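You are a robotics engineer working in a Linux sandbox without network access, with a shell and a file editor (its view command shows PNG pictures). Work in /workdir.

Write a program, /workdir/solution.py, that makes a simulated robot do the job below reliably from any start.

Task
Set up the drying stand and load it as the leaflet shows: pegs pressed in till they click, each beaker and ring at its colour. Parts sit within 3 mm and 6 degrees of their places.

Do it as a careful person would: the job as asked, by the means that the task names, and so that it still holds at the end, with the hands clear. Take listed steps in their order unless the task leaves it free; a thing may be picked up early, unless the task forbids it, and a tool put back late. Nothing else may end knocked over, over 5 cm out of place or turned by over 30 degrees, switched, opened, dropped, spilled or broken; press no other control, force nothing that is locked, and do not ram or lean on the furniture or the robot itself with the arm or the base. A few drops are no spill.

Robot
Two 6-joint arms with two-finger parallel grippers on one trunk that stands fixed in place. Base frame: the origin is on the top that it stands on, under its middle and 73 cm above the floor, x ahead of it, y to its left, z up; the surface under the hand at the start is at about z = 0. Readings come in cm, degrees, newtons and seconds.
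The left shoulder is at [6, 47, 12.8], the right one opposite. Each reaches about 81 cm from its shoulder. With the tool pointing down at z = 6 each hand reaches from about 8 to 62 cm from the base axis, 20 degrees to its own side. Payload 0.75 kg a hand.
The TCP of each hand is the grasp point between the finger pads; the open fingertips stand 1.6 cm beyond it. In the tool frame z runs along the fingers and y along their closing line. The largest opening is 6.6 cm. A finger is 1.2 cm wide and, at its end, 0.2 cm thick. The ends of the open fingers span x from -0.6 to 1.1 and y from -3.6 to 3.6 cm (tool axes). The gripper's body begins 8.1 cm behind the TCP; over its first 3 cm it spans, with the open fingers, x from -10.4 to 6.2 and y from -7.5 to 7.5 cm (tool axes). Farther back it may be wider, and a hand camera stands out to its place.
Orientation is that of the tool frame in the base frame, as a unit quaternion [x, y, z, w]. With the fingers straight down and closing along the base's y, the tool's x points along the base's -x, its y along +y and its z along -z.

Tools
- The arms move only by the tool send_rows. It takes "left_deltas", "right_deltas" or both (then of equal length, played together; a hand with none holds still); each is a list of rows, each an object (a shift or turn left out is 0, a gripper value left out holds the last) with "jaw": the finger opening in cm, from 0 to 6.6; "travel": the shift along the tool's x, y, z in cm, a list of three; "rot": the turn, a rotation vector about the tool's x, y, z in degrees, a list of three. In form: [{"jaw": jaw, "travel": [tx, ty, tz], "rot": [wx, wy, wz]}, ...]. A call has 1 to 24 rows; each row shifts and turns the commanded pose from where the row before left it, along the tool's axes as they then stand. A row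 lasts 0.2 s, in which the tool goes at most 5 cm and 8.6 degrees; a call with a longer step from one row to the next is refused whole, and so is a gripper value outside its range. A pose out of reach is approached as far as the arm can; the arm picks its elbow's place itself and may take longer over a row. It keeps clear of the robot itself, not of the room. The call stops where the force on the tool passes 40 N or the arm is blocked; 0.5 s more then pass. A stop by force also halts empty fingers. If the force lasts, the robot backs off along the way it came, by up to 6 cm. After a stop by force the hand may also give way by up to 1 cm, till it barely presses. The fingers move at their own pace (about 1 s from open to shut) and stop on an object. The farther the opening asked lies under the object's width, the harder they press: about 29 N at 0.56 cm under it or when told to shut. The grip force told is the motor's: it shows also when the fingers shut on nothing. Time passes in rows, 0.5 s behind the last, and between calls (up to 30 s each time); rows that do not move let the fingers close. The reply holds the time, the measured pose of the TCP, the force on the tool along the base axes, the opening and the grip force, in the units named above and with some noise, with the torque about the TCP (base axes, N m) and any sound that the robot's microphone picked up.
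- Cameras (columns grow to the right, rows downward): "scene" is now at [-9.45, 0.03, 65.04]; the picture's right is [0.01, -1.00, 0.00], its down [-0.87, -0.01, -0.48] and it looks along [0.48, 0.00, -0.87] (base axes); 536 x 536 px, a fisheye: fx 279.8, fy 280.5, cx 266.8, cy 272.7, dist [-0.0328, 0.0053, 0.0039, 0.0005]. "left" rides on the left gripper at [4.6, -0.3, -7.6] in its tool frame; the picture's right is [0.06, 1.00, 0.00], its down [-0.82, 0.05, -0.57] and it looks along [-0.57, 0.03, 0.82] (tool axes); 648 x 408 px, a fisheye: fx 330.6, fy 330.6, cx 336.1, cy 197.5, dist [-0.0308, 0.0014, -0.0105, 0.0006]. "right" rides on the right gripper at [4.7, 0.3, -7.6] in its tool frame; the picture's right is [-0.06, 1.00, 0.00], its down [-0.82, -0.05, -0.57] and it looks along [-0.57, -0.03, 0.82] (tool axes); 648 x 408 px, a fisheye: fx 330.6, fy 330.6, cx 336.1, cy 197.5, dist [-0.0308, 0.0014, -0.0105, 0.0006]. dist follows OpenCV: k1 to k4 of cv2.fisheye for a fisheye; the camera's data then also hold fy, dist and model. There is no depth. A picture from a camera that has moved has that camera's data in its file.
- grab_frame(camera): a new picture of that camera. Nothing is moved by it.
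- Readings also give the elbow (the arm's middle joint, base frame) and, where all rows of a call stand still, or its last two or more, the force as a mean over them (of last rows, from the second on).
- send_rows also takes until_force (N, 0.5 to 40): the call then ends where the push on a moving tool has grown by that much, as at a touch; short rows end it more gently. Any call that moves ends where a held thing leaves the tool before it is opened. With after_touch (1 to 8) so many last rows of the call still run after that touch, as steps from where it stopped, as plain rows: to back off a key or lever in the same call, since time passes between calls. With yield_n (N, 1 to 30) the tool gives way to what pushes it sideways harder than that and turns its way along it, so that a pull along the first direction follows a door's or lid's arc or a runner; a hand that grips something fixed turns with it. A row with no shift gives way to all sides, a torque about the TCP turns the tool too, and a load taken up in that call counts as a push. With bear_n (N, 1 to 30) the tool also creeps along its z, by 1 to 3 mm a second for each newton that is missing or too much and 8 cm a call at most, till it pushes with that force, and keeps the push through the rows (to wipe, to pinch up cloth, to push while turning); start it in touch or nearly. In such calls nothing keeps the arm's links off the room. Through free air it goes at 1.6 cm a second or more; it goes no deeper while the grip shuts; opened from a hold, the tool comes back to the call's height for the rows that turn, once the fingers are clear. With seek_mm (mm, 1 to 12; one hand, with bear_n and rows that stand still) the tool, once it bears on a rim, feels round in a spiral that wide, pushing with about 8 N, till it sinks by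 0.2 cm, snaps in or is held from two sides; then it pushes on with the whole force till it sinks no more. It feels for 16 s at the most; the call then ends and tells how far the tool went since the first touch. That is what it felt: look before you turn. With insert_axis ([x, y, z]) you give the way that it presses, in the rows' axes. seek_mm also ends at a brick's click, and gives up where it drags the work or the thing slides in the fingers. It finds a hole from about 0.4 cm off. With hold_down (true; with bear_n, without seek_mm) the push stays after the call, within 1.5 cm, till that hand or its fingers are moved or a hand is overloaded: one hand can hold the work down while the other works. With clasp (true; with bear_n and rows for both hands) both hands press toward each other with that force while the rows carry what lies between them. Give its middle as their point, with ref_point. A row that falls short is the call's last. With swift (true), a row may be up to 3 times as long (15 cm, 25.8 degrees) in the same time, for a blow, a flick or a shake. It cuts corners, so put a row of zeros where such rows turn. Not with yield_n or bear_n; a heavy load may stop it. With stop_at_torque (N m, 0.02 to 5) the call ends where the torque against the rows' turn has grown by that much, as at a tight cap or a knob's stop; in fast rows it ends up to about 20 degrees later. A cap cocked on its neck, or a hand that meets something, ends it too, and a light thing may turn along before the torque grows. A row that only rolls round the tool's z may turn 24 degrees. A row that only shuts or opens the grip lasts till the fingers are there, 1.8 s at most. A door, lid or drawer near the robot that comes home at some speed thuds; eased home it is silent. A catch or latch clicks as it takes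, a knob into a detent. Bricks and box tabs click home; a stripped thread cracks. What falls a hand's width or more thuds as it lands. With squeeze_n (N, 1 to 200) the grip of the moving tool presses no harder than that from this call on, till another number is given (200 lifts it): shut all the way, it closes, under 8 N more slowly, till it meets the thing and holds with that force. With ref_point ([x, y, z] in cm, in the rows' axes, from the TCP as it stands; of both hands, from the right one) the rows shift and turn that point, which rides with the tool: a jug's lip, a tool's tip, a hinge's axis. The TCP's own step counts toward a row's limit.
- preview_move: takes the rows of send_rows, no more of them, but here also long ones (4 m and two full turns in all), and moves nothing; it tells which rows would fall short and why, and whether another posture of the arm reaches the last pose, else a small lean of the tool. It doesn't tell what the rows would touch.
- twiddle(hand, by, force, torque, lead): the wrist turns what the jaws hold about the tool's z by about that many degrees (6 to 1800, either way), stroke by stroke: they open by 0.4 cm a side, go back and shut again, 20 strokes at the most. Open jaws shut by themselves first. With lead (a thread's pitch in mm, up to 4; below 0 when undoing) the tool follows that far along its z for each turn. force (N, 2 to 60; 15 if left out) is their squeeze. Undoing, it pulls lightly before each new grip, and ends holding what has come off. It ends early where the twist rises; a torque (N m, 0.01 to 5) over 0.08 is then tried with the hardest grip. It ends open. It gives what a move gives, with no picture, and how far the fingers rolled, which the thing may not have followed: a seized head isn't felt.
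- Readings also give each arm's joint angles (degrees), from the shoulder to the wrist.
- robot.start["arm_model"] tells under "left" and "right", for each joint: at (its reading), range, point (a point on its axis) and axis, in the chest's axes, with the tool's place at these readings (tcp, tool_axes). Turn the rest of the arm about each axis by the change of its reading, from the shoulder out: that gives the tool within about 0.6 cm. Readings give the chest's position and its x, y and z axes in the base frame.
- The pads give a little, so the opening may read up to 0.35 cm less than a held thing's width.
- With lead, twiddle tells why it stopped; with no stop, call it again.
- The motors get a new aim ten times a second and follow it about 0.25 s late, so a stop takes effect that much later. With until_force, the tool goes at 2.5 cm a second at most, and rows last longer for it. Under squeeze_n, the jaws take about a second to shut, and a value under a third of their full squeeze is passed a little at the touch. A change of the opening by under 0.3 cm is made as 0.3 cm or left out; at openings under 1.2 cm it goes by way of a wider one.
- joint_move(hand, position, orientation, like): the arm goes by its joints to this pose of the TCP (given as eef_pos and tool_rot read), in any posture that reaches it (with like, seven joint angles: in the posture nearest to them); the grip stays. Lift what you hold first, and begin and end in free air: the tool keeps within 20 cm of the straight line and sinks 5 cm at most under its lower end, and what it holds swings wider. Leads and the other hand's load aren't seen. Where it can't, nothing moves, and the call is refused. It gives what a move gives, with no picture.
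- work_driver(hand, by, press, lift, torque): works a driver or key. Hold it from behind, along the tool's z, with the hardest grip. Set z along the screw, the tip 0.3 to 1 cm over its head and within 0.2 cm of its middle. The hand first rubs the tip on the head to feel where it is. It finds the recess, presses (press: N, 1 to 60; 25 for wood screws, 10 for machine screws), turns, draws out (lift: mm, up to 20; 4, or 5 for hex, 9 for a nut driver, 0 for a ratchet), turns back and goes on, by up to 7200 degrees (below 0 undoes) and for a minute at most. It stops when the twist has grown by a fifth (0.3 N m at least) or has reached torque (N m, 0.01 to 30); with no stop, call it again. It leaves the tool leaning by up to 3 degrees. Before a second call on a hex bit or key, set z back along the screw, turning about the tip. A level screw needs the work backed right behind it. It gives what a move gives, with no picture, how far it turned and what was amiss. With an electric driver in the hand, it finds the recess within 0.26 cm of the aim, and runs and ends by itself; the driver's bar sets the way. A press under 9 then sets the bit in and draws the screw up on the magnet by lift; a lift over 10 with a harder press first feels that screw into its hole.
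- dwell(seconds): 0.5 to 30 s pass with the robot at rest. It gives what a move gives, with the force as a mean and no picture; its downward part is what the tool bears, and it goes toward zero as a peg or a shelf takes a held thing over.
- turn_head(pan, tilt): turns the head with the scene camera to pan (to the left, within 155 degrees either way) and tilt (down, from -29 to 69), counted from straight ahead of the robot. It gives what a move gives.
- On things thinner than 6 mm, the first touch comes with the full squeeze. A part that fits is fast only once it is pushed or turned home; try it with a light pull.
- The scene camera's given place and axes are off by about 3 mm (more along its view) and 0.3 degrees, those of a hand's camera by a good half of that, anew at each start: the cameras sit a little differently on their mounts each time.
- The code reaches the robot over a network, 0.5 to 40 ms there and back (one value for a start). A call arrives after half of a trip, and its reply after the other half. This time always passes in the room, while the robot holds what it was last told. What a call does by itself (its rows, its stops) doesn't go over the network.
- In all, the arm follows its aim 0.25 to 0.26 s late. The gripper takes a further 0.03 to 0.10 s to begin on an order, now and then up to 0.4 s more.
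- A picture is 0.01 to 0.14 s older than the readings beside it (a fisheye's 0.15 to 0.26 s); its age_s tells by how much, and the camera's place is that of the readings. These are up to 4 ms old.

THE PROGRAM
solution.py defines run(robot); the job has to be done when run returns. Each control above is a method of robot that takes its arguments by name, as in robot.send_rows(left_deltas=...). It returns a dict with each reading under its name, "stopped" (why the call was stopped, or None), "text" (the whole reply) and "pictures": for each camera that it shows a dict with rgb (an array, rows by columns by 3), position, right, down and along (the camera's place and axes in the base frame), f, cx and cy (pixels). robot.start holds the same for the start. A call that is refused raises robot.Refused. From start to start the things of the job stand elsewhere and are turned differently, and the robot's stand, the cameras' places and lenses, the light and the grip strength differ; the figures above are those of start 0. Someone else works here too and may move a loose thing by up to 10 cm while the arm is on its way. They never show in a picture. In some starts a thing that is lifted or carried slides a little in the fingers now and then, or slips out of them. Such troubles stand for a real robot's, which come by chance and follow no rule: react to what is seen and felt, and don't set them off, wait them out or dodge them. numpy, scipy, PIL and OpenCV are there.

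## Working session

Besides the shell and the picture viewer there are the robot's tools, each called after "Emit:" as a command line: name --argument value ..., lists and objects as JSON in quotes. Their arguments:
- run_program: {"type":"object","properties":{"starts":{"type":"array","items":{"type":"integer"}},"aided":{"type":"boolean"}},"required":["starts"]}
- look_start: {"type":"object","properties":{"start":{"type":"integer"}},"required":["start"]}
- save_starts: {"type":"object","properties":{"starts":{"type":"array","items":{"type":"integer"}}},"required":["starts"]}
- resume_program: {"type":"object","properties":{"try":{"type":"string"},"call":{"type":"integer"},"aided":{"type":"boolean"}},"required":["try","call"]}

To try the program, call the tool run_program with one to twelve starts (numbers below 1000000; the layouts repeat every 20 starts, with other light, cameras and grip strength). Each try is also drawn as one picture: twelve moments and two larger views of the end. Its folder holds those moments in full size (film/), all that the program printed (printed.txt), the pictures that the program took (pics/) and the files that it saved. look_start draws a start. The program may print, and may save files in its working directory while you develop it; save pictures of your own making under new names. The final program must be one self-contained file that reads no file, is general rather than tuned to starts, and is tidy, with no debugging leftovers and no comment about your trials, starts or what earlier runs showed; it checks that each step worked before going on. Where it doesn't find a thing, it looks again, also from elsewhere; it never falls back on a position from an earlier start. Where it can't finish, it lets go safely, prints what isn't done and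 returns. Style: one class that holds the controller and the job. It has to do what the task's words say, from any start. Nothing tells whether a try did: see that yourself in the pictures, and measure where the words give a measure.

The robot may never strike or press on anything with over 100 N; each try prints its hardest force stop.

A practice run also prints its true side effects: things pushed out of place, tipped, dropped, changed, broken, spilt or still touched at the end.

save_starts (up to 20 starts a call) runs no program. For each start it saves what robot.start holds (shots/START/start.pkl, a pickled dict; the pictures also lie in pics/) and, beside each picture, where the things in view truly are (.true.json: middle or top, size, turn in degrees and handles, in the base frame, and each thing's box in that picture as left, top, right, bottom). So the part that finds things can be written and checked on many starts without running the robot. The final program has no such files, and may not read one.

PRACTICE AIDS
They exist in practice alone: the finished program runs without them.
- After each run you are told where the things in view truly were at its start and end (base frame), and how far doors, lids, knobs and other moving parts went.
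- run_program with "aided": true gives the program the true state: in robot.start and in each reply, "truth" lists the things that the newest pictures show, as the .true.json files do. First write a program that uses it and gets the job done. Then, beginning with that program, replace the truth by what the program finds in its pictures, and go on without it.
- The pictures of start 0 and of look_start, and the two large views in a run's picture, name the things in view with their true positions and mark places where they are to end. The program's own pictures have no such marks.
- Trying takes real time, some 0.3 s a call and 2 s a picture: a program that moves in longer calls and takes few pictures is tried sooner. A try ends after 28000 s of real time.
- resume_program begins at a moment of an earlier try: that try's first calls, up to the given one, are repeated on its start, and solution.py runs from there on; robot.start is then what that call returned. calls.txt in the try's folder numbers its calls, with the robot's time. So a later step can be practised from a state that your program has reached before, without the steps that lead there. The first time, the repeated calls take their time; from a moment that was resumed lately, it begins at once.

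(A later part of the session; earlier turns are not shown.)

Emit:
run_program --starts '[22,26,30,36]' --aided true

```text
start 22: the program ran to its end; ended at 913 s after 824 calls; force stops 1, the hardest at 40 N; side effects: none; picture: runs/013_start22/film.png
truly, at the start (base frame, cm): stone drying stand base middle [35.6, 0.2, 2.7], turned 85.0 degrees; pink beaker middle [37.2, 21.9, 4.6], turned -90.0 degrees; pink beaker ring middle [28.8, 29.5, 1.5], turned -90.0 degrees; yellow beaker middle [37.2, 37.1, 4.6], turned -90.0 degrees; yellow beaker ring middle [28.8, 22.3, 1.5], turned -90.0 degrees; blue beaker middle [37.2, 29.5, 4.6], turned -90.0 degrees; blue beaker ring middle [28.8, 36.7, 1.5], turned -90.0 degrees; small green brush middle [24.6, -27.2, 6.8], turned -92.0 degrees; long drying peg middle [37.8, -21.2, 4.8], turned -92.0 degrees; short drying peg middle [31.8, -21.0, 3.6], turned -92.0 degrees; long drying peg middle [37.6, -27.7, 4.8], turned -92.0 degrees; short drying peg middle [31.6, -27.5, 3.6], turned -92.0 degrees; long drying peg middle [37.3, -34.2, 4.8], turned -92.0 degrees; short drying peg middle [31.3, -34.0, 3.6], turned -92.0 degrees; white beaker tray middle [33.0, 29.5, 0.7], turned -90.0 degrees; teal peg tray middle [31.6, -27.5, 1.7], turned -92.0 degrees
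truly, at the end (base frame, cm): stone drying stand base middle [35.6, 0.2, 2.7], turned 85.0 degrees; pink beaker middle [31.7, -9.9, 5.9], turned -83.0 degrees; pink beaker ring middle [38.6, -10.4, 2.8], turned -74.0 degrees; yellow beaker middle [32.1, -2.0, 5.9], turned -114.0 degrees; yellow beaker ring middle [39.2, -2.8, 2.8], turned -23.0 degrees; blue beaker middle [32.8, 5.6, 5.9], turned -114.0 degrees; blue beaker ring middle [39.8, 4.9, 2.8], turned -75.0 degrees; small green brush middle [36.5, 11.5, 8.1], turned 49.0 degrees; short drying peg middle [39.0, -2.9, 3.8], turned -80.0 degrees; short drying peg middle [38.5, -10.3, 3.7], turned -73.0 degrees; short drying peg middle [39.8, 4.8, 3.7], turned -73.0 degrees; white beaker tray middle [33.0, 29.5, 0.7], turned -90.0 degrees; teal peg tray middle [30.8, -28.2, 1.7], turned -92.0 degrees; yellow t-shirt middle [38.3, 53.5, 1.1], its own corners (two of the hem, then the upper outer ends) [[49.3, 56.3, 1.3], [49.2, 48.7, 0.8], [41.3, 46.9, 0.9], [41.2, 59.8, 1.1]], the middle of its top edge [49.5, 54.0, 0.9], 28% lying open
Setback: stopped in row 2 (right hand): the force on the tool passed its limit at 40 N (the readings are from after the stop); the commanded pose is now the measured one
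Setback: the fingers met something beside the yellow ring
Setback: the yellow ring lay badly in the fingers
Setback: the yellow ring lay badly in the fingers
Setback: the yellow ring lay badly in the fingers
Setback: something is in the way of the right hand
Setback: the stand was not where it had been
The drying stand is set up and loaded.
The try took 1335 s, cpu 51 s

start 26: the program ran to its end; ended at 802 s after 736 calls; force stops 6, the hardest at 40 N; side effects: none; picture: runs/013_start26/film.png
truly, at the start (base frame, cm): stone drying stand base middle [29.8, -1.0, 2.7], turned 35.0 degrees; pink beaker middle [38.6, 20.4, 4.6], turned -89.0 degrees; pink beaker ring middle [30.1, 27.8, 1.5], turned -89.0 degrees; yellow beaker middle [38.4, 35.6, 4.6], turned -89.0 degrees; yellow beaker ring middle [30.2, 20.6, 1.5], turned -89.0 degrees; blue beaker middle [38.5, 28.0, 4.6], turned -89.0 degrees; blue beaker ring middle [30.0, 35.0, 1.5], turned -89.0 degrees; small green brush middle [27.0, -28.5, 6.8], turned -90.0 degrees; long drying peg middle [40.0, -22.0, 4.8], turned -90.0 degrees; short drying peg middle [34.0, -22.0, 3.6], turned -90.0 degrees; long drying peg middle [40.0, -28.5, 4.8], turned -90.0 degrees; short drying peg middle [34.0, -28.5, 3.6], turned -90.0 degrees; long drying peg middle [40.0, -35.0, 4.8], turned -90.0 degrees; short drying peg middle [34.0, -35.0, 3.6], turned -90.0 degrees; teal peg tray middle [34.0, -28.5, 1.7], turned -90.0 degrees; white beaker tray middle [34.3, 27.9, 0.7], turned -89.0 degrees
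truly, at the end (base frame, cm): stone drying stand base middle [29.8, -1.0, 2.7], turned 35.0 degrees; pink beaker middle [19.5, -4.2, 5.9], turned -122.0 degrees; pink beaker ring middle [23.6, -9.9, 2.8], turned -113.0 degrees; yellow beaker middle [26.0, 0.2, 5.9], turned -145.0 degrees; yellow beaker ring middle [29.9, -5.7, 2.8], turned -104.0 degrees; blue beaker middle [32.1, 4.6, 5.9], turned -154.0 degrees; blue beaker ring middle [36.0, -1.2, 2.8], turned -133.0 degrees; small green brush middle [39.1, 5.5, 8.1], turned -175.0 degrees; short drying peg middle [36.0, -1.3, 3.8], turned -70.0 degrees; short drying peg middle [23.6, -9.9, 3.7], turned -56.0 degrees; short drying peg middle [29.8, -5.6, 3.7], turned -39.0 degrees; teal peg tray middle [33.7, -28.6, 1.7], turned -90.0 degrees; white beaker tray middle [34.3, 27.9, 0.7], turned -89.0 degrees; yellow t-shirt middle [38.3, 53.5, 1.1], its own corners (two of the hem, then the upper outer ends) [[49.3, 56.3, 1.3], [49.2, 48.7, 0.8], [41.3, 46.9, 0.9], [41.3, 59.8, 1.1]], the middle of its top edge [49.5, 54.0, 0.9], 28% lying open
Setback: stopped in row 3 (right hand): the force on the tool passed its limit at 40 N (the readings are from after the stop); the commanded pose is now the measured one
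Setback: stopped in row 3 (right hand): the force on the tool passed its limit at 40 N (the readings are from after the stop); the commanded pose is now the measured one
Setback: stopped in row 3 (right hand): the force on the tool passed its limit at 40 N (the readings are from after the stop); the commanded pose is now the measured one
Setback: stopped in row 3 (right hand): the force on the tool passed its limit at 40 N (the readings are from after the stop); the commanded pose is now the measured one
Setback: stopped in row 3 (right hand): the force on the tool passed its limit at 40 N (the readings are from after the stop); the commanded pose is now the measured one
Setback: stopped in row 3 (right hand): the force on the tool passed its limit at 40 N (the readings are from after the stop); the commanded pose is now the measured one
Setback: the short peg did not go into its place
Setback: something is in the way of the right hand
The drying stand is set up and loaded.
The try took 1205 s, cpu 44 s

start 30: the program ran to its end; ended at 676 s after 555 calls; force stops 0; side effects: none; picture: runs/013_start30/film.png
truly, at the start (base frame, cm): stone drying stand base middle [38.0, 0.5, 2.7], turned 85.0 degrees; pink beaker middle [37.1, 22.5, 4.6], turned -93.0 degrees; pink beaker ring middle [29.1, 30.6, 1.5], turned -93.0 degrees; yellow beaker middle [38.0, 37.7, 4.6], turned -93.0 degrees; yellow beaker ring middle [28.7, 23.4, 1.5], turned -93.0 degrees; blue beaker middle [37.5, 30.1, 4.6], turned -93.0 degrees; blue beaker ring middle [29.6, 37.8, 1.5], turned -93.0 degrees; small green brush middle [27.0, -28.5, 6.8], turned -90.0 degrees; long drying peg middle [40.0, -22.0, 4.8], turned -90.0 degrees; short drying peg middle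 [34.0, -22.0, 3.6], turned -90.0 degrees; long drying peg middle [40.0, -28.5, 4.8], turned -90.0 degrees; short drying peg middle [34.0, -28.5, 3.6], turned -90.0 degrees; long drying peg middle [40.0, -35.0, 4.8], turned -90.0 degrees; short drying peg middle [34.0, -35.0, 3.6], turned -90.0 degrees; white beaker tray middle [33.3, 30.3, 0.7], turned -93.0 degrees; teal peg tray middle [34.0, -28.5, 1.7], turned -90.0 degrees
truly, at the end (base frame, cm): stone drying stand base middle [38.0, 0.5, 2.7], turned 85.0 degrees; pink beaker middle [34.0, -9.4, 5.9], turned 101.0 degrees; pink beaker ring middle [23.5, 2.5, 0.8], turned -145.0 degrees; yellow beaker middle [34.5, -1.8, 5.9], turned -108.0 degrees; yellow beaker ring middle [28.7, 23.4, 1.5], turned -93.0 degrees; blue beaker middle [35.2, 5.7, 5.9], turned -119.0 degrees; blue beaker ring middle [29.6, 37.8, 1.5], turned -93.0 degrees; small green brush middle [26.6, -28.7, 6.8], turned -90.0 degrees; short drying peg middle [42.2, 5.1, 3.7], turned 154.0 degrees; short drying peg middle [40.9, -10.1, 3.7], turned -89.0 degrees; white beaker tray middle [33.3, 30.3, 0.7], turned -93.0 degrees; teal peg tray middle [33.6, -28.7, 1.7], turned -90.0 degrees; yellow t-shirt middle [38.3, 53.5, 1.1], its own corners (two of the hem, then the upper outer ends) [[49.3, 56.3, 1.3], [49.2, 48.7, 0.8], [41.3, 46.9, 0.9], [41.3, 59.8, 1.1]], the middle of its top edge [49.5, 54.0, 0.9], 28% lying open
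Setback: the short peg did not go into its place
Setback: the pink ring was not where it had been
Setback: the pink ring was not where it had been
Setback: the pink ring was not where it had been
Setback: the pink ring was not where it had been
Setback: the pink ring was not where it had been
Setback: the pink ring was not where it had been
Setback: the pink ring was not where it had been
Setback: the pink ring was not where it had been
Setback: the pink ring was not where it had been
Setback: the pink ring was not where it had been
Setback: the pink ring was not where it had been
Giving up: the pink ring could not be brought to its place
Not in its place: pink beaker, pink ring, yellow ring, blue ring, brush
The try took 954 s, cpu 52 s

start 36: the program ran to its end; ended at 669 s after 618 calls; force stops 0; side effects: none; picture: runs/013_start36/film.png
truly, at the start (base frame, cm): stone drying stand base middle [30.8, -3.4, 2.7], turned -6.0 degrees; pink beaker middle [38.8, 20.6, 4.6], turned -85.0 degrees; pink beaker ring middle [29.8, 27.5, 1.5], turned -85.0 degrees; yellow beaker middle [37.6, 35.8, 4.6], turned -85.0 degrees; yellow beaker ring middle [30.4, 20.3, 1.5], turned -85.0 degrees; blue beaker middle [38.2, 28.2, 4.6], turned -85.0 degrees; blue beaker ring middle [29.2, 34.7, 1.5], turned -85.0 degrees; small green brush middle [26.3, -26.6, 6.8], turned -86.0 degrees; long drying peg middle [38.7, -19.1, 4.8], turned -86.0 degrees; short drying peg middle [32.8, -19.6, 3.6], turned -86.0 degrees; long drying peg middle [39.2, -25.6, 4.8], turned -86.0 degrees; short drying peg middle [33.3, -26.1, 3.6], turned -86.0 degrees; long drying peg middle [39.7, -32.1, 4.8], turned -86.0 degrees; short drying peg middle [33.8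, -32.6, 3.6], turned -86.0 degrees; white beaker tray middle [34.0, 27.9, 0.7], turned -85.0 degrees; teal peg tray middle [33.3, -26.1, 1.7], turned -86.0 degrees
truly, at the end (base frame, cm): stone drying stand base middle [30.8, -3.4, 2.7], turned -6.0 degrees; pink beaker middle [21.1, 1.0, 5.9], turned -121.0 degrees; pink beaker ring middle [20.2, -6.0, 2.8], turned -142.0 degrees; yellow beaker middle [28.6, 0.1, 5.9], turned -101.0 degrees; yellow beaker ring middle [27.7, -7.0, 2.8], turned -142.0 degrees; blue beaker middle [36.0, -0.6, 5.9], turned -111.0 degrees; blue beaker ring middle [35.4, -7.7, 2.8], turned -149.0 degrees; small green brush middle [42.1, -4.6, 8.1], turned 58.0 degrees; short drying peg middle [20.3, -6.0, 3.7], turned -69.0 degrees; short drying peg middle [35.4, -7.8, 3.7], turned -78.0 degrees; short drying peg middle [27.8, -6.9, 3.7], turned -41.0 degrees; white beaker tray middle [34.0, 27.8, 0.7], turned -85.0 degrees; teal peg tray middle [32.5, -26.6, 1.7], turned -86.0 degrees; yellow t-shirt middle [38.3, 53.5, 1.1], its own corners (two of the hem, then the upper outer ends) [[49.3, 56.3, 1.3], [49.2, 48.7, 0.8], [41.3, 46.9, 0.9], [41.3, 59.8, 1.1]], the middle of its top edge [49.5, 54.0, 0.9], 28% lying open
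The drying stand is set up and loaded.
The try took 990 s, cpu 44 s
```

```bash
cd /workdir; ls runs | tail -4
```

```text
013_start22
013_start26
013_start30
013_start36
```

```bash
cd /workdir; ls; wc -l src/*; python3 score.py 013 | cut -c1-220 | head -80
```

```text
__pycache__
an.py
base_lib.py
build.sh
cmdlog.py
crop.py
devlog.py
dv.py
ed.py
edit.py
exp2.py
exp_a.py
exp_b.py
exp_full.py
exp_i.py
exp_p.py
exp_r.py
fake.py
kin.py
mont.py
pics
plot.py
reach.py
refit.py
runs
score.py
shape.py
shots
showfit.py
solution.py
src
src_v1
src_v2
src_v3
start0
strip.py
t1.py
t10.py
t11.py
t12.py
t13.py
t14.py
t15.py
t16.py
t17.py
t18.py
t19.py
t2.py
t20.py
t21.py
t22.py
t23.py
t24.py
t25.py
t26.py
t27.py
t28.py
t29.py
t3.py
t30.py
t31.py
t32.py
t4.py
t5.py
t6.py
t7.py
t8.py
t9.py
v
  558 src/a_head.py
  698 src/b_ctl.py
   76 src/z_dev.py
    4 src/zz_run.py
 1336 total
runs/013_start22
   pink beaker              [-2.01 -1.95] z [2.0, 9.8] tilt 0 call 823
   pink beaker ring         [-0.98 -1.12] z [2.0, 3.6] tilt 0 call 823
   yellow beaker            [1.03 0.95] z [2.0, 9.8] tilt 0 call 823
   yellow beaker ring       [-0.75 -0.48] z [2.0, 3.6] tilt 0 call 823
   blue beaker              [1.35 0.6 ] z [2.0, 9.8] tilt 0 call 823
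   blue beaker ring         [0.48 0.26] z [2.0, 3.6] tilt 0 call 823
   small green brush        [1.05 1.78] z [2.0, 14.2] tilt 0 call 823
   blue long drying peg     [-0.64  0.43] z [0.9, 8.8] tilt 0 call 823
   yellow long drying peg   [-0.87 -0.22] z [0.9, 8.8] tilt 0 call 823
   pink long drying peg     [-0.11 -0.78] z [0.9, 8.8] tilt 0 call 823
   blue short drying peg    [-0.51  0.17] z [0.9, 6.4] tilt 0 call 823
   yellow short drying peg  [-1.92  1.43] z [0.9, 6.7] tilt 5 call 823
   pink short drying peg    [-0.07 -0.04] z [0.9, 6.5] tilt 1 call 823
runs/013_start26
   pink beaker              [-0.73  0.87] z [2.0, 9.8] tilt 0 call 735
   pink beaker ring         [0.16 0.66] z [2.0, 3.6] tilt 0 call 735
   yellow beaker            [ 1.76 -0.37] z [2.0, 9.8] tilt 0 call 735
   yellow beaker ring       [-0.14 -1.07] z [2.0, 3.6] tilt 0 call 735
   blue beaker              [0.96 0.68] z [2.0, 9.8] tilt 0 call 735
   blue beaker ring         [-0.36  0.8 ] z [2.0, 3.6] tilt 0 call 735
   small green brush        [1.16 0.8 ] z [2.0, 14.2] tilt 0 call 735
   blue long drying peg     [ 0.39 -0.14] z [0.9, 8.8] tilt 0 call 735
   pink long drying peg     [0.67 1.11] z [0.9, 8.8] tilt 0 call 735
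   yellow long drying peg   [0.12 0.77] z [1.0, 8.9] tilt 0 call 735
   blue short drying peg    [-0.93 -0.02] z [1.0, 6.6] tilt 1 call 735
   yellow short drying peg  [-0.38  0.32] z [0.9, 6.5] tilt 1 call 735
   pink short drying peg    [0.16 0.66] z [0.9, 6.5] tilt 1 call 735
runs/013_start30
   pink beaker              [-0.11 -0.78] z [2.0, 9.8] tilt 0 call 554
   pink beaker ring         [109.29 184.19] z [0.0, 1.6] tilt 0 call 554
   yellow beaker            [0.04 0.86] z [2.0, 9.8] tilt 0 call 554
   yellow beaker ring       [246.02 150.6 ] z [0.7, 2.3] tilt 0 call 554
   blue beaker              [-0.64  0.43] z [2.0, 9.8] tilt 0 call 554
   blue beaker ring         [314.26 154.19] z [0.7, 2.3] tilt 0 call 554
   small green brush        [-413.12   89.02] z [0.7, 12.9] tilt 0 call 554
   blue long drying peg     [-0.64  0.43] z [1.0, 8.9] tilt 0 call 554
   yellow long drying peg   [ 0.12 -0.13] z [0.9, 8.8] tilt 0 call 554
   pink long drying peg     [-0.2   0.22] z [0.9, 8.8] tilt 0 call 554
   blue short drying peg    [-0.51  0.17] z [0.9, 6.5] tilt 1 call 554
   yellow short drying peg  [-0.84  0.52] z [0.9, 6.5] tilt 1 call 554
   pink short drying peg    [-1.07 -0.13] z [0.9, 6.5] tilt 2 call 554
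runs/013_start36
   pink beaker              [0.93 1.62] z [2.0, 9.8] tilt 0 call 617
   pink beaker ring         [-0.7   1.06] z [2.0, 3.6] tilt 0 call 617
   yellow beaker            [0.46 0.51] z [2.0, 9.8] tilt 0 call 617
   yellow beaker ring       [-1.07 -1.04] z [2.0, 3.6] tilt 0 call 617
   blue beaker              [-1.21  1.28] z [2.0, 9.8] tilt 0 call 617
   blue beaker ring         [0.24 0.04] z [2.0, 3.6] tilt 0 call 617
   small green brush        [1.34 0.78] z [2.0, 14.2] tilt 0 call 617
   pink long drying peg     [0.04 0.52] z [0.9, 8.9] tilt 0 call 617
   yellow long drying peg   [0.46 0.51] z [1.0, 8.9] tilt 0 call 617
   blue long drying peg     [-0.01 -0.6 ] z [1.0, 8.9] tilt 1 call 617
   pink short drying peg    [0.29 1.17] z [0.9, 6.4] tilt 0 call 617
   yellow short drying peg  [-0.18  0.06] z [0.9, 6.5] tilt 2 call 617
   blue short drying peg    [ 0.35 -0.95] z [0.9, 6.5] tilt 1 call 617
```

```bash
cd /workdir; cat src/a_head.py
```

```text
"""Sets up the drying stand and loads it as its leaflet shows.

Lengths are in cm, poses are 4 x 4 matrices, angles in radians unless named as degrees.
The scene camera finds things roughly. Each arm is then calibrated on pictures of the empty
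stand, and its hand camera measures every part before the grasp, in the fingers and in its place.
"""
from types import SimpleNamespace

import cv2
import numpy as np
from scipy.spatial.transform import Rotation

DEBUG_LOOK = False  # dbg
HANDS = ('left', 'right')
UP = np.array([0.0, 0.0, 1.0])

# The stand, in its own frame: x runs toward the brush cup, y to the left of that.
SLAB_TOP = 2.0
COLUMNS = {'pink': -10.2, 'yellow': -2.6, 'blue': 5.0}
LONG_ROW, SHORT_ROW = 3.2, -3.8
CUP = (11.23, -0.09)

# The leaflet's steps in their order: the kind of part and its places, by colour.
STEPS = [(kind, {colour: (x, row) for colour, x in COLUMNS.items()})
         for kind, row in (('long peg', LONG_ROW), ('short peg', SHORT_ROW), ('beaker', LONG_ROW), ('ring', SHORT_ROW))]
STEPS.append(('brush', {'green': CUP}))

# The peg tray's sockets, in its own frame: three long pegs, three short pegs and the brush.
SOCKETS = [(x, y, 2.1) for y in (6.0, 0.0) for x in (-6.5, 0.0, 6.5)] + [(0.0, -7.0, 0.7)]

# The parts are solids of revolution: (radius, height over the seat) along the outline.
PIN = [(0.3, -1.3), (0.41, -1.19), (0.41, 0.0)]
PROFILES = {
    'long peg': PIN + [(1.9, 0.0), (1.9, 0.12), (0.6, 1.75), (0.6, 6.27), (0.45, 6.58)],
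    'short peg': PIN + [(1.45, 0.0), (1.45, 0.12), (0.6, 1.25), (0.6, 3.9), (0.45, 4.2)],
    'beaker': [(2.61, 0.0), (2.16, 7.68), (2.05, 7.8)],
    'ring': [(2.19, 0.0), (2.19, 1.6)],
    'brush': [(0.6, 0.0), (0.6, 7.2), (0.3, 7.9), (1.05, 8.3), (1.05, 12.2)],
}
RING_BORE = 1.81

# Typical colours (RGB). Only ratios are used, so the light's strength doesn't matter.
COLOURS = {
    'table': (176, 176, 155), 'stone': (120, 138, 154), 'hole': (35, 40, 45), 'tray': (157, 175, 187),
    'white': (182, 200, 210), 'teal': (52, 115, 122), 'green': (55, 146, 88), 'pink': (180, 120, 150),
    'yellow': (170, 165, 52), 'blue': (43, 88, 170), 'plain': None,
}
TONES = list(COLOURS)
LOG_COLOURS = np.log([rgb or (1, 1, 1) for rgb in COLOURS.values()])
PLAIN = TONES.index('plain')

# A finger by cross-sections: (z, least x, greatest x, inner face, outer face); y counts from the pad.
FINGER = np.array([(1.55, -0.25, 0.85, 0.0, 0.2), (0.0, -0.55, 1.15, 0.0, 1.0), (-3.5, -1.4, 2.45, 0.3, 2.5),
                   (-5.5, -1.9, 3.2, 0.5, 2.8), (-7.5, -1.9, 3.2, 0.5, 2.8)])

PAD = np.array([0.3, 0.0, 0.0])  # the middle of the pads, in the tool frame
CAMERA = np.array([4.6, 0.0, -7.6])
FULL_OPENING = 6.6
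RETREAT = np.array([1.5, 0.0, -6.0])  # from a grasp to where the hand camera sees the whole part

# How each kind is handled. height: of the grasp over the seat. depth: of that point along the fingers.
# width: there. opening: to come and go with. squeeze: N. tilts: of the fingers against the part's axis,
# in degrees, the liked one first. entry: how high over its place the part meets the peg, hole or cup.
# slack: how far beside its place it may be seen to sit (the cup itself keeps the brush near enough).
GRASPS = {
    'long peg': SimpleNamespace(height=3.7, depth=0.2, width=1.2, opening=3.6, squeeze=200, entry=1.3,
                                tilts=(0, 10, 20, 30, 40, 50)),
    'short peg': SimpleNamespace(height=2.8, depth=0.2, width=1.2, opening=3.6, squeeze=200, entry=1.3,
                                 tilts=(0, 10, 20, 30, 40, 50)),
    'beaker': SimpleNamespace(height=6.5, depth=0.8, width=4.5, opening=6.2, squeeze=12, entry=6.5, slack=0.22,
                              tilts=(10, 0, 20, 30, 40, 50)),
    'ring': SimpleNamespace(height=1.1, depth=0.9, width=4.5, opening=5.8, squeeze=8, entry=4.1, slack=0.22,
                            tilts=(10, 0, 20, 30, 40)),
    'brush': SimpleNamespace(height=5.3, depth=0.3, width=1.2, opening=3.6, squeeze=200, entry=3.4, slack=0.7,
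                             tilts=(40, 45, 35, 50, 30)),
}

# Views for calibrating: place along the stand, distance, swing about the upright and tilt (degrees).
CALIBRATION_VIEWS = [(0, 26, 0, 10), (-3, 22, 45, 0), (-2, 21, 90, 20), (-6, 19, 30, 30), (2, 24, 0, 40),
                     (3, 20, -45, 20), (-3, 22, -90, 0), (-5, 18, -30, 0)]

# Doubt about a pose before it is fitted to a picture: shifts and turns in the thing's own axes.
ON_LEVEL = (1.0, 1.0, 0.03, 0.002, 0.002, 0.1)
STANDING = (1.0, 1.0, 0.25, 0.03, 0.03, 0.001)
LYING = (1.0, 0.25, 1.0, 0.1, 0.25, 0.001)
NEAR_LEVEL = (0.4, 0.4, 0.15, 0.006, 0.006, 0.02)
IN_HAND = (0.2, 0.2, 0.15, 0.04, 0.04, 0.001)
NO_FIT = SimpleNamespace(pose=None, share=0.0, count=0, size=0)
WIDE = (16, 12, 8, 5, 3, 2)  # pixels to seek edges within, round by round, from a rough start

# Friction lets each joint rest this far to either side of its command.
PLAY = np.radians([0.2, 0.7, 0.25, 0.2, 0.2, 0.25])

STIFFNESS = np.array([45.0, 265.0, 230.0, 75.0, 40.0, 10.0]) * 100  # of the joints, N cm a radian
CREEP_LIMIT, PRESS_STEP, PRESS_LIMIT = 7.5, 3.0, 34.0  # N

# Spread of an arm's errors: joint offsets, joint sag, camera mount (shift, turn), base (shift, turn).
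ERROR_SPREAD = np.r_[np.radians([3, 3, 3, 4, 3, 4]), np.radians([0.01, 1, 1, 1, 1, 0.01]) / 50,
                     [0.2] * 3, np.radians([0.2] * 3), 0.9, 0.9, 0.5, np.radians([0.4, 0.4, 0.01])]


# ---------------------------------------------------------------- poses

def pose(shift=(0, 0, 0), turn=(0, 0, 0)):
    """Pose, or a batch of poses, from shifts and rotation vectors."""
    shift, turn = np.broadcast_arrays(np.asarray(shift, float), np.asarray(turn, float))
    T = np.zeros(shift.shape[:-1] + (4, 4))
    T[..., :3, :3] = Rotation.from_rotvec(turn.reshape(-1, 3).copy()).as_matrix().reshape(shift.shape + (3,))
    T[..., :3, 3], T[..., 3, 3] = shift, 1
    return T


def twist(T):
    """Shift and rotation vector of a pose, or of a batch of poses."""
    turn = Rotation.from_matrix(T[..., :3, :3].reshape(-1, 3, 3)).as_rotvec()
    return np.concatenate([T[..., :3, 3], turn.reshape(T.shape[:-2] + (3,))], -1)


def carry(T, points):
    """Points of a frame, in the frame that its pose T is given in."""
    return points @ np.swapaxes(T[..., :3, :3], -1, -2) + T[..., None, :3, 3]


def unit(v):
    return v / np.maximum(np.linalg.norm(v, axis=-1, keepdims=True), 1e-9)


def pose_grid(centre, radius, step, yaws=(0.0,)):
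    """Upright poses round a point, at each of the headings."""
    offsets = np.arange(-(radius // step), radius // step + 1) * step
    x, y, yaw = (a.ravel() for a in np.meshgrid(offsets, offsets, yaws))
    inside = np.hypot(x, y) <= radius
    return pose(np.c_[x, y, 0 * x][inside] + centre, np.outer(yaw[inside], UP))


def leaning(degrees):
    """Poses of a tool that points down and leans toward +x, its camera trailing."""
    return pose(turn=np.multiply.outer(np.pi - np.radians(degrees), (0, 1, 0)))


def heading(T):
    return np.arctan2(T[1, 0], T[0, 0])


def raised(T, height):
    return pose(height * UP) @ T


def lean(T):
    """Angle of a pose's z axis from the upright, in degrees."""
    return np.degrees(np.arccos(np.clip(T[2, 2], -1, 1)))


def apart(A, B):
    return np.linalg.norm(A[:3, 3] - B[:3, 3])


def nearer_hand(point):
    return 'left' if point[1] > 0 else 'right'


# ---------------------------------------------------------------- the arm's chain

def chain(arm, q):
    """Tool pose, joint points and joint axes of the nominal arm, for one set of angles or many."""
    joints = pose(turn=(q - arm.rest)[..., None] * arm.axes)
    joints[..., :3, 3] = arm.points - (joints[..., :3, :3] @ arm.points[..., None])[..., 0]
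    for i in range(1, 6):
        joints[..., i, :, :] = joints[..., i - 1, :, :] @ joints[..., i, :, :]
    points = (joints[..., :3, :3] @ arm.points[..., None])[..., 0] + joints[..., :3, 3]
    return joints[..., 5, :, :] @ arm.rest_tool, points, (joints[..., :3, :3] @ arm.axes[..., None])[..., 0]


def true_chain(arm, q, errors=None):
    """As chain, but for the arm as it truly stands at the readings q."""
    errors = arm.errors if errors is None else errors
    tool, points, axes = chain(arm, q)
    load = (tool[..., :3, 3] - 10 * tool[..., :3, 2])[..., None, :]
    levers = (np.cross(load - points, -UP) * axes).sum(-1)
    tool, points, axes = chain(arm, q + errors[..., :6] + errors[..., 6:12] * levers)
    base = pose(arm.points[0] + errors[..., 18:21], errors[..., 21:24]) @ pose(-arm.points[0])
    return base @ tool, carry(base, points), axes @ np.swapaxes(base[..., :3, :3], -1, -2)


def jacobian(point, points, axes):
    """Shift of a point that rides with the tool, and the tool's turn, per joint."""
    return np.swapaxes(np.concatenate([np.cross(axes, point[..., None, :] - points), axes], -1), -1, -2)


def solve_joints(arm, goals, model=true_chain, seed=None):
    """Joint readings that bring the tool to the goal poses, and whether each is reached."""
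    if seed is None:
        away = goals[..., :3, 3] - 20 * goals[..., :3, 2] - arm.points[0]
        q = np.broadcast_to(np.radians([0, 20, 80, 0, 80, 0]), goals.shape[:-2] + (6,)).copy()
        q[..., 0] = np.arctan2(away[..., 1], away[..., 0]) * arm.axes[0, 2]
        roll = np.swapaxes(chain(arm, q)[0], -1, -2)[..., :3, :3] @ goals[..., :3, :3]
        q[..., 5] = np.arctan2(roll[..., 1, 0] - roll[..., 0, 1], roll[..., 0, 0] + roll[..., 1, 1]) * arm.roll_sense
    else:
        q = np.broadcast_to(seed, goals.shape[:-2] + (6,)).copy()
    for _ in range(15):
        tool, points, axes = model(arm, q)
        miss = twist(goals @ np.linalg.inv(tool))
        miss[..., :3] = goals[..., :3, 3] - tool[..., :3, 3]
        reached = np.abs(miss * [1, 1, 1, 20, 20, 20]).max(-1) < 0.003
        if reached.all():
            break
        step = np.linalg.solve(jacobian(tool[..., :3, 3], points, axes), miss[..., None])[..., 0]
        q += step / np.maximum(1, np.abs(step).max(-1, keepdims=True) / 0.35)
        q[..., 2], q[..., 4] = np.maximum(q[..., 2], np.radians(16)), np.maximum(q[..., 4], np.radians(3))
    return q, reached


def strain(arm, q, reached):
    """A cost for postures near the arm's limits, endless beyond them."""
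    lowest = np.maximum(arm.limits[:, 0], np.radians([-180, -180, 22, -120, 12, -180]))
    room = np.degrees(np.minimum(q - lowest, arm.limits[:, 1] - q)).min(-1)
    return np.where(reached & (room > 3), np.maximum(1 - room / 20, 0) ** 2 * 4, np.inf)


# ---------------------------------------------------------------- models of the things

def circle(radius, z, x=0.0, y=0.0, count=36):
    a = np.arange(count) * 2 * np.pi / count
    return np.c_[x + radius * np.cos(a), y + radius * np.sin(a), np.full(count, z)]


def box(xs, ys, zs):
    return np.array([(x, y, z) for x in xs for y in ys for z in zs], float)


def tube(x, y, z):
    """The outside of a cup that the brush stands in."""
    return np.vstack([circle(1.05, height, x, y) for height in (z, z + 3.4)])


def probes(tone, points, sign=1, normals=0.0):
    """Rows of point, normal, tone and sign: where a tone is to be seen (1) or not to be seen (-1)."""
    return np.c_[points, points * 0 + normals, np.tile([TONES.index(tone), sign], (len(points), 1))]


def lattice(xs, ys, z):
    return box(xs, ys, [z])


def make_thing(name, pieces, probe_sets, decks=(), **more):
    """pieces: convex bodies (tone, points), lowest first. decks: level boxes that parts can rest on."""
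    return SimpleNamespace(name=name, pieces=[(TONES.index(tone), points) for tone, points in pieces], pose=None,
                           probes=np.vstack(probe_sets), decks=decks, **{'kind': name, **more})


def make_stand():
    slab = box((-14.5, 14.5), (-7, 7), (0, SLAB_TOP))
    pieces = [('plain', slab), ('stone', slab[slab[:, 2] > 0])]
    probe_sets, along = [], np.linspace(SHORT_ROW + 1.2, LONG_ROW - 1.2, 5)
    for colour, x in COLUMNS.items():
        pieces.append((colour, box((x - 0.6, x + 0.6), (SHORT_ROW + 0.48, LONG_ROW - 0.46), [SLAB_TOP])))
        pieces += [('hole', circle(0.485, SLAB_TOP, x, y)) for y in (LONG_ROW, SHORT_ROW)]
        probe_sets += [probes(colour, lattice([x], along, SLAB_TOP)),
                       probes(colour, lattice([x - 1.8, x + 1.8], along[::2], SLAB_TOP), -1)]
    pieces.append(('plain', tube(*CUP, SLAB_TOP)))
    return make_thing('stand', pieces, probe_sets, [slab])


def tray_decks(x, y):
    """The floor and the four rims of a tray of that half length and half width."""
    rims = [box((-x, x), (side * y, side * (y - 0.4)), (0, 1.5)) for side in (-1, 1)]
    rims += [box((side * x, side * (x - 0.4)), (-y, y), (0, 1.5)) for side in (-1, 1)]
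    return [box((-x, x), (-y, y), (0, 0.7)), *rims]


def make_peg_tray():
    block = box((-9.2, 9.2), (-2.7, 8.7), (0, 2.1))
    edge = np.linspace(-9, 9, 7)
    rim = [np.vstack([lattice(edge, [-d, d], 1.0), lattice([-d, d], edge, 1.0)]) for d in (9.7, 11.5)]
    probe_sets = [probes('teal', rim[0]), probes('teal', rim[1], -1),
                  probes('teal', box((-6.5, 0, 6.5), (0, 6), (2.6, 3.6)), -1),
                  probes('green', box([0], [-7], (5, 6, 7, 8)))]
    pieces = [('teal', box((-10.5, 10.5), (-10.5, 10.5), (0, 1.4))), ('teal', block), ('plain', tube(*SOCKETS[-1]))]
    return make_thing('peg tray', pieces, probe_sets, [*tray_decks(10.5, 10.5), block])


def make_beaker_tray():
    return make_thing('beaker tray', [('tray', box((-11.5, 11.5), (-9.5, 9.5), (0, 1.5)))], [np.zeros((0, 8))],
                      tray_decks(11.5, 9.5))


def make_part(kind, tone):
    profile = np.array(PROFILES[kind])
    pieces, probe_sets = [], []
    for (r0, z0), (r1, z1) in zip(profile, profile[1:]):
        if z1 == z0:
            continue
        plain = z1 <= 0 or (kind == 'brush' and z1 > 8)
        pieces.append(('plain' if plain else tone, np.vstack([circle(r0, z0), circle(r1, z1)])))
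        for t in [] if plain else np.linspace(0, 1, int((z1 - z0) / 1.3) + 3)[1:-1]:
            r, z = r0 + t * (r1 - r0), z0 + t * (z1 - z0)
            probe_sets += [probes(tone, circle(max(r - 0.3, 0.1), z, count=int(2 + 4 * r))),
                           probes(tone, circle(r + 0.6, z, count=12), -1, circle(1, 0, count=12))]
    radius, top = profile[-1]
    if kind == 'ring':
        probe_sets += [probes(tone, circle(0.6, 0.8, count=6), -1), probes(tone, circle(radius + 0.8, 0.8, count=12), -1)]
    else:
        for r, z, side in ((radius, top, 1), (profile[:, 0].max(), 0, -1)):
            outward = unit(circle(1, side, count=12))
            probe_sets.append(probes(tone, circle(r, z, count=12) + 0.7 * outward, -1, outward))
    name = kind if tone in ('white', 'green') else f'{tone} {kind}'
    return make_thing(name, pieces, probe_sets, kind=kind, profile=profile, grasp=GRASPS[kind],
                      place=None, clicked=False)


def finger_sections(opening, heights):
    """Corners of the two fingers' cross-sections at the given z: finger, section, corner, coordinate."""
    x0, x1, inner, outer = (np.interp(heights, FINGER[::-1, 0], column) for column in FINGER[::-1, 1:].T)
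    corners = [(x0, inner), (x1, inner), (x1 - 0.3 * (outer - inner), outer), (x0, outer)]
    return np.array([np.stack([np.c_[x, side * (opening / 2 + y), heights] for x, y in corners], 1) for side in (-1, 1)])


def gripper_points(opening):
    """Points all over the hand, in the tool frame, for telling how clear it stays of things."""
    corners = finger_sections(opening, np.linspace(1.55, -7.5, 16))
    sides = (corners + np.roll(corners, 1, 2)) / 2
    rail = box(np.linspace(-1.3, 2.7, 4), np.linspace(-7.5, 7.5, 13), (-7.6, -10))
    camera = box((3.6, 4.8, 6.2), (-1.1, 0, 1.1), (-7.3, -9.4))
    bracket = box(np.linspace(-11, -2.5, 7), np.linspace(-2.4, 2.4, 4), (-9.2, -13.7))
    wrist = [circle(4.2, z, count=14) for z in (-11.5, -14, -17, -21)]
    return np.vstack([corners.reshape(-1, 3), sides.reshape(-1, 3), rail, camera, bracket, *wrist])


def body_points(part):
    """Points all over a part, in its own frame."""
    heights = np.arange(part.profile[0, 1], part.profile[-1, 1], 1.0)
    between = np.c_[np.interp(heights, part.profile[:, 1], part.profile[:, 0]), heights]
    return np.vstack([circle(r, z, count=12) for r, z in np.vstack([part.profile, between])])


def lying(part):
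    """A part's pose on its side, on its widest rim and its head, with its middle over the origin."""
    radii, heights = part.profile.T
    widest = np.argmax(radii)
    beyond = heights > heights[widest] + 0.5
    droop = np.arctan(((radii[widest] - radii[beyond]) / (heights[beyond] - heights[widest])).min())
    if part.kind == 'brush':
        droop = -np.arctan((radii[widest] - radii[0]) / heights[widest])
    T = pose(turn=(np.pi / 2 + droop, 0, 0)) @ pose(-heights[-1] / 2 * UP)
    return raised(T, -carry(T, body_points(part))[:, 2].min())


def columns(part):
    """Upright cylinders (x, y, radius, top) that cover a part as it stands or lies."""
    rims = carry(part.pose, body_points(part)).reshape(-1, 12, 3)
    rims = rims[:len(part.profile)] if abs(part.pose[2, 2]) > 0.98 else rims
    middles = rims.mean(1)
    return np.c_[middles[:, :2], np.linalg.norm(rims[:, 0] - middles, axis=1), rims[..., 2].max(1)]


def deck_gap(T, deck, points):
    """How far points lie beside a level box of the thing at pose T; below 0 inside."""
    local = carry(np.linalg.inv(T), points)[..., :2]
    return np.maximum(deck[:, :2].min(0) - local, local - deck[:, :2].max(0)).max(-1)


# ---------------------------------------------------------------- pictures

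def project(view, points):
    """Pixels of points of the base frame, through the view's fisheye."""
    local = (points - view.pose[:3, 3]) @ view.pose[:3, :3]
    off_axis = np.hypot(local[..., 0], local[..., 1])
    angle = np.arctan2(off_axis, local[..., 2])
    bent = angle * np.polyval(np.r_[view.dist[::-1], 1], np.minimum(angle, 1.2) ** 2)
    return view.centre + view.focal * local[..., :2] * (bent / np.maximum(off_axis, 1e-9))[..., None]


def pixel(image, uv, outside=0):
    """Values of an image at pixels."""
    u, v = np.rint(uv[..., 0]).astype(int), np.rint(uv[..., 1]).astype(int)
    inside = (u >= 0) & (v >= 0) & (u < image.shape[1]) & (v < image.shape[0])
    return np.where(inside, image[v * inside, u * inside], outside)


def outline(view, points):
    """Points along the outline of a convex body, about five pixels apart, with pixels and outward normals."""
    rays = unit(points - view.pose[:3, 3])
    middle = unit(rays.mean(0))
    across = unit(np.cross(view.pose[:3, 1], middle))
    flat = rays @ np.c_[across, np.cross(middle, across)] / np.maximum(rays @ middle, 1e-3)[:, None]
    corners = cv2.convexHull((flat * 1000).astype(np.float32), returnPoints=False)[:, 0]
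    corners = np.r_[corners, corners[0]]
    way = np.r_[0, np.cumsum(np.linalg.norm(np.diff(rays[corners], axis=0), axis=1))] * view.focal[0]
    count = max(12, int(way[-1] / 5))
    at = (np.arange(count)[:, None] + [0.5, 0.4, 0.6]) * way[-1] / count
    spots = np.stack([np.interp(at, way, column) for column in points[corners].T], -1)
    uv = project(view, spots)
    tangent = unit(uv[:, 2] - uv[:, 1])
    return spots[:, 0], uv[:, 0], np.c_[tangent[:, 1], -tangent[:, 0]]


def fill(image, uv, value):
    cv2.fillPoly(image, [np.rint(uv * 8).astype(np.int32)], value, shift=3)
    return image


def paint(view, thing, T, tones):
    """Paints a thing's tones into an image; returns its outlines as (tone, points, pixels, normals)."""
    behind = tones.copy()
    lines = [(tone, *outline(view, carry(T, points))) for tone, points in thing.pieces]
    for tone, _, uv, _ in lines:
        fill(tones, uv, tone)
    if thing.kind == 'ring':
        rims = [outline(view, carry(T, circle(RING_BORE, z))) for z in thing.profile[:, 1]]
        bore = np.logical_and(*(fill(np.zeros_like(tones), uv, 1) for _, uv, _ in rims))
        tones[bore] = behind[bore]
        lines += [(lines[0][0], points, uv, -normals) for points, uv, normals in rims]
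    return lines


def find_edges(image, uv, normals, contrast, reach):
    """Offset along each normal of the best edge of the expected contrast, and its strength (1: as expected)."""
    steps = np.arange(-reach - 2, reach + 2.01, 0.5)
    lines = uv[:, None] + steps[:, None] * normals[:, None]
    profile = sum(cv2.remap(image, (lines + side * normals[:, None, ::-1] * [-1, 1]).astype(np.float32), None,
                            cv2.INTER_LINEAR, borderMode=cv2.BORDER_REPLICATE) for side in (-1, 0, 1)) / 3
    level = (profile / (profile.mean(1, keepdims=True) + 8) * contrast[:, None]).sum(2)
    drop = (level[:, :-6] + level[:, 1:-5] + level[:, 2:-4] - level[:, 4:-2] - level[:, 5:-1] - level[:, 6:]) / 3
    steps = steps[3:-3]
    best = np.argmax((drop * np.exp(-0.5 * (steps / (reach + 1)) ** 2))[:, 1:-1], 1) + 1
    before, peak, after = (drop[np.arange(len(best)), best + k] for k in (-1, 0, 1))
    fraction = np.clip(0.5 * (before - after) / np.minimum(before - 2 * peak + after, -1e-6), -1, 1)
    return steps[best] + 0.5 * fraction, peak


def visible_outline(view, thing, T, backdrop, hidden):
    """The thing's edges that can be seen: points, pixels, normals and the colour contrast across each."""
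    tones = backdrop.copy()
    lines = paint(view, thing, T, tones)
    own = np.concatenate([np.full(len(points), tone) for tone, points, _, _ in lines])
    points, uv, normals = (np.vstack([line[k] for line in lines]) for k in (1, 2, 3))
    inner, outer = (pixel(tones, uv + side * 1.6 * normals, PLAIN) for side in (-1, 1))
    change = LOG_COLOURS[inner] - LOG_COLOURS[outer]
    weights = change - 0.8 * change.mean(1, keepdims=True)
    size = (weights * change).sum(1)
    keep = (inner == own) & (inner != PLAIN) & (outer != PLAIN) & (size > 0.02) & ~pixel(hidden, uv, True)
    return points[keep], uv[keep], normals[keep], weights[keep] / size[keep, None]


def fit_pose(view, thing, start, spread, backdrop, hidden, reaches):
    """Moves a thing's model onto the picture's edges; spread is the start's doubt in the thing's own axes.

    Gives the pose, the size of the outline in view, the count and share of its points that lie on edges,
    and the information that the picture holds on the pose."""
    T, prior = start, np.diag(1 / np.square(spread))
    fit = NO_FIT
    for reach in reaches:
        points, uv, normals, contrast = visible_outline(view, thing, T, backdrop, hidden)
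        if len(points) < 8:
            break
        offsets, strength = find_edges(view.image, uv, normals, contrast, reach)
        nudges = T @ pose(1e-3 * np.eye(6, 3), 1e-3 * np.eye(6, 3, -3)) @ np.linalg.inv(T)
        J = ((project(view, carry(nudges, points)) - uv) * normals).sum(-1).T / 1e-3
        strayed, step = twist(np.linalg.inv(start) @ T), np.zeros(6)
        for scale in np.geomspace(reach, max(0.6, reach / 5), 5):
            weights = np.clip(strength / 0.3 - 0.3, 0, 1) / (1 + ((offsets - J @ step) / scale) ** 2) / 1.5 ** 2
            information = J.T @ (J * weights[:, None])
            step = np.linalg.solve(information + prior, J.T @ (weights * offsets) - prior @ strayed)
        T = T @ pose(step[:3], step[3:])
        good = (np.abs(offsets - J @ step) < 1.5) & (strength > 0.15)
        fit = SimpleNamespace(pose=T, share=good.mean(), count=good.sum(), size=len(good), information=information)
    return fit


def merit(fit):
    return fit.share * np.sqrt(fit.count)


def tone_map(view, tone):
    """How well each pixel's colour matches a tone, from 0 to 1."""
    if tone not in view.maps:
        logs = np.log(cv2.GaussianBlur(view.image, (0, 0), 0.7) + 10)
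        hue, wanted = ((c[..., 0] - c[..., 1] + 0.1) + 1j * (c[..., 1] - c[..., 2] + 0.03)
                       for c in (logs, np.log(np.exp(LOG_COLOURS[tone]) + 10)))
        if TONES[tone] == 'white':
            blue = np.clip(view.image[::4, ::4, 2], 0, 255).astype(np.uint8)
            around = cv2.resize(cv2.medianBlur(blue, 11 if view.camera == 'scene' else 41), logs.shape[1::-1])
            match = (logs[..., 2] - np.log(around + 10.0)) / 0.15, 2.5 - np.abs(hue) / 0.14
        else:
            match = np.abs(hue / wanted) / 0.25 - 1, 2.5 - np.abs(np.angle(hue / wanted)) / 0.22
        view.maps[tone] = np.clip(match[0], 0, 1) * np.clip(match[1], 0, 1)
    return view.maps[tone]


def score_poses(view, rows, poses, hidden):
    """Share of the probes that see their tone where it belongs, less the share that see it elsewhere."""
    points = carry(poses, rows[:, :3])
    uv = project(view, points)
    facing = (unit(points - view.pose[:3, 3]) * (rows[:, 3:6] @ np.swapaxes(poses[:, :3, :3], 1, 2))).sum(-1)
    weights = np.clip(1.5 - np.abs(facing) / 0.3, 0, 1)
    seen = np.zeros(weights.shape)
    for tone in np.unique(rows[:, 6]).astype(int):
        seen[:, rows[:, 6] == tone] = pixel(tone_map(view, tone), uv[:, rows[:, 6] == tone])
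    seen = np.where(pixel(hidden, uv, True), 0.25, seen)
    return sum(sign * (seen * weights)[:, rows[:, 7] == sign].sum(1)
               / np.maximum(weights[:, rows[:, 7] == sign].sum(1), 1e-6) for sign in (1, -1))


def best_poses(view, thing, poses, hidden, count=1):
    """The poses at which a thing's colours match the picture best, no two alike."""
    inside = thing.probes[thing.probes[:, 7] > 0]
    rough = score_poses(view, inside[::max(1, len(inside) // 8)], poses, hidden)
    poses = poses[np.argsort(-rough)[:6000]]
    scores, found = score_poses(view, thing.probes, poses, hidden), []
    while len(found) < count and scores.max() > 0.2:
        best = np.argmax(scores)
        found.append(poses[best])
        scores[np.linalg.norm(poses[:, :3] - poses[best, :3], axis=(1, 2)) < 1.2] = -1
    return found


# ---------------------------------------------------------------- calibration

def make_arm(model, chest):
    """The six turning joints of an arm, from the robot's own description."""
    used = [i for i, axis in enumerate(model['axis']) if any(axis)]
    rest, limits, points, axes = (np.array(model[key], float)[used] for key in ('at', 'range', 'point', 'axis'))
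    tool = pose(np.add(model['tcp'], chest), Rotation.from_matrix(np.transpose(model['tool_axes'])).as_rotvec())
    return SimpleNamespace(used=used, rest=np.radians(rest), limits=np.radians(limits), points=points + chest,
                           axes=unit(axes), rest_tool=tool, roll_sense=np.sign(axes[5] @ tool[:3, 2]),
                           errors=np.zeros(len(ERROR_SPREAD)))


def true_pose(arm, q, read, errors=None):
    """Where something that rides with the tool truly is, if it is read at that pose."""
    return true_chain(arm, q, errors)[0] @ np.linalg.inv(chain(arm, q)[0]) @ read


def true_camera(arm, q, read, errors=None):
    errors = arm.errors if errors is None else errors
    return true_pose(arm, q, read, errors) @ pose(errors[..., 12:15], errors[..., 15:18])


def calibrate(arm, sightings, stand_pose):
    """Finds the errors of an arm that explain where its hand camera saw the stand.

    Gives how badly each sighting still disagrees, in standard deviations."""
    size, jitter = len(ERROR_SPREAD), np.diag(np.square([0.02] * 3 + [0.0006] * 3))
    errors = np.zeros(size)
    for trust in (1e9, 1e9, 100, 30, 16, 16):
        normal, gradient, misfits = np.diag(ERROR_SPREAD ** -2.0), -errors / ERROR_SPREAD ** 2, []
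        for seen in sightings:
            cameras = true_camera(arm, seen.q, seen.read, errors + 1e-5 * np.eye(size + 1, size, -1))
            miss = twist(np.linalg.inv(cameras @ seen.stand) @ stand_pose)
            weight = np.linalg.inv(np.linalg.inv(seen.information + np.eye(6)) + jitter)
            misfits.append(np.sqrt(miss[0] @ weight @ miss[0]))
            weight /= 1 + misfits[-1] ** 2 / trust
            J = (miss[1:] - miss[0]).T / 1e-5
            normal += J.T @ weight @ J
            gradient -= J.T @ weight @ miss[0]
        errors = errors + np.linalg.solve(normal, gradient)
    arm.errors = errors
    return np.array(misfits)
```

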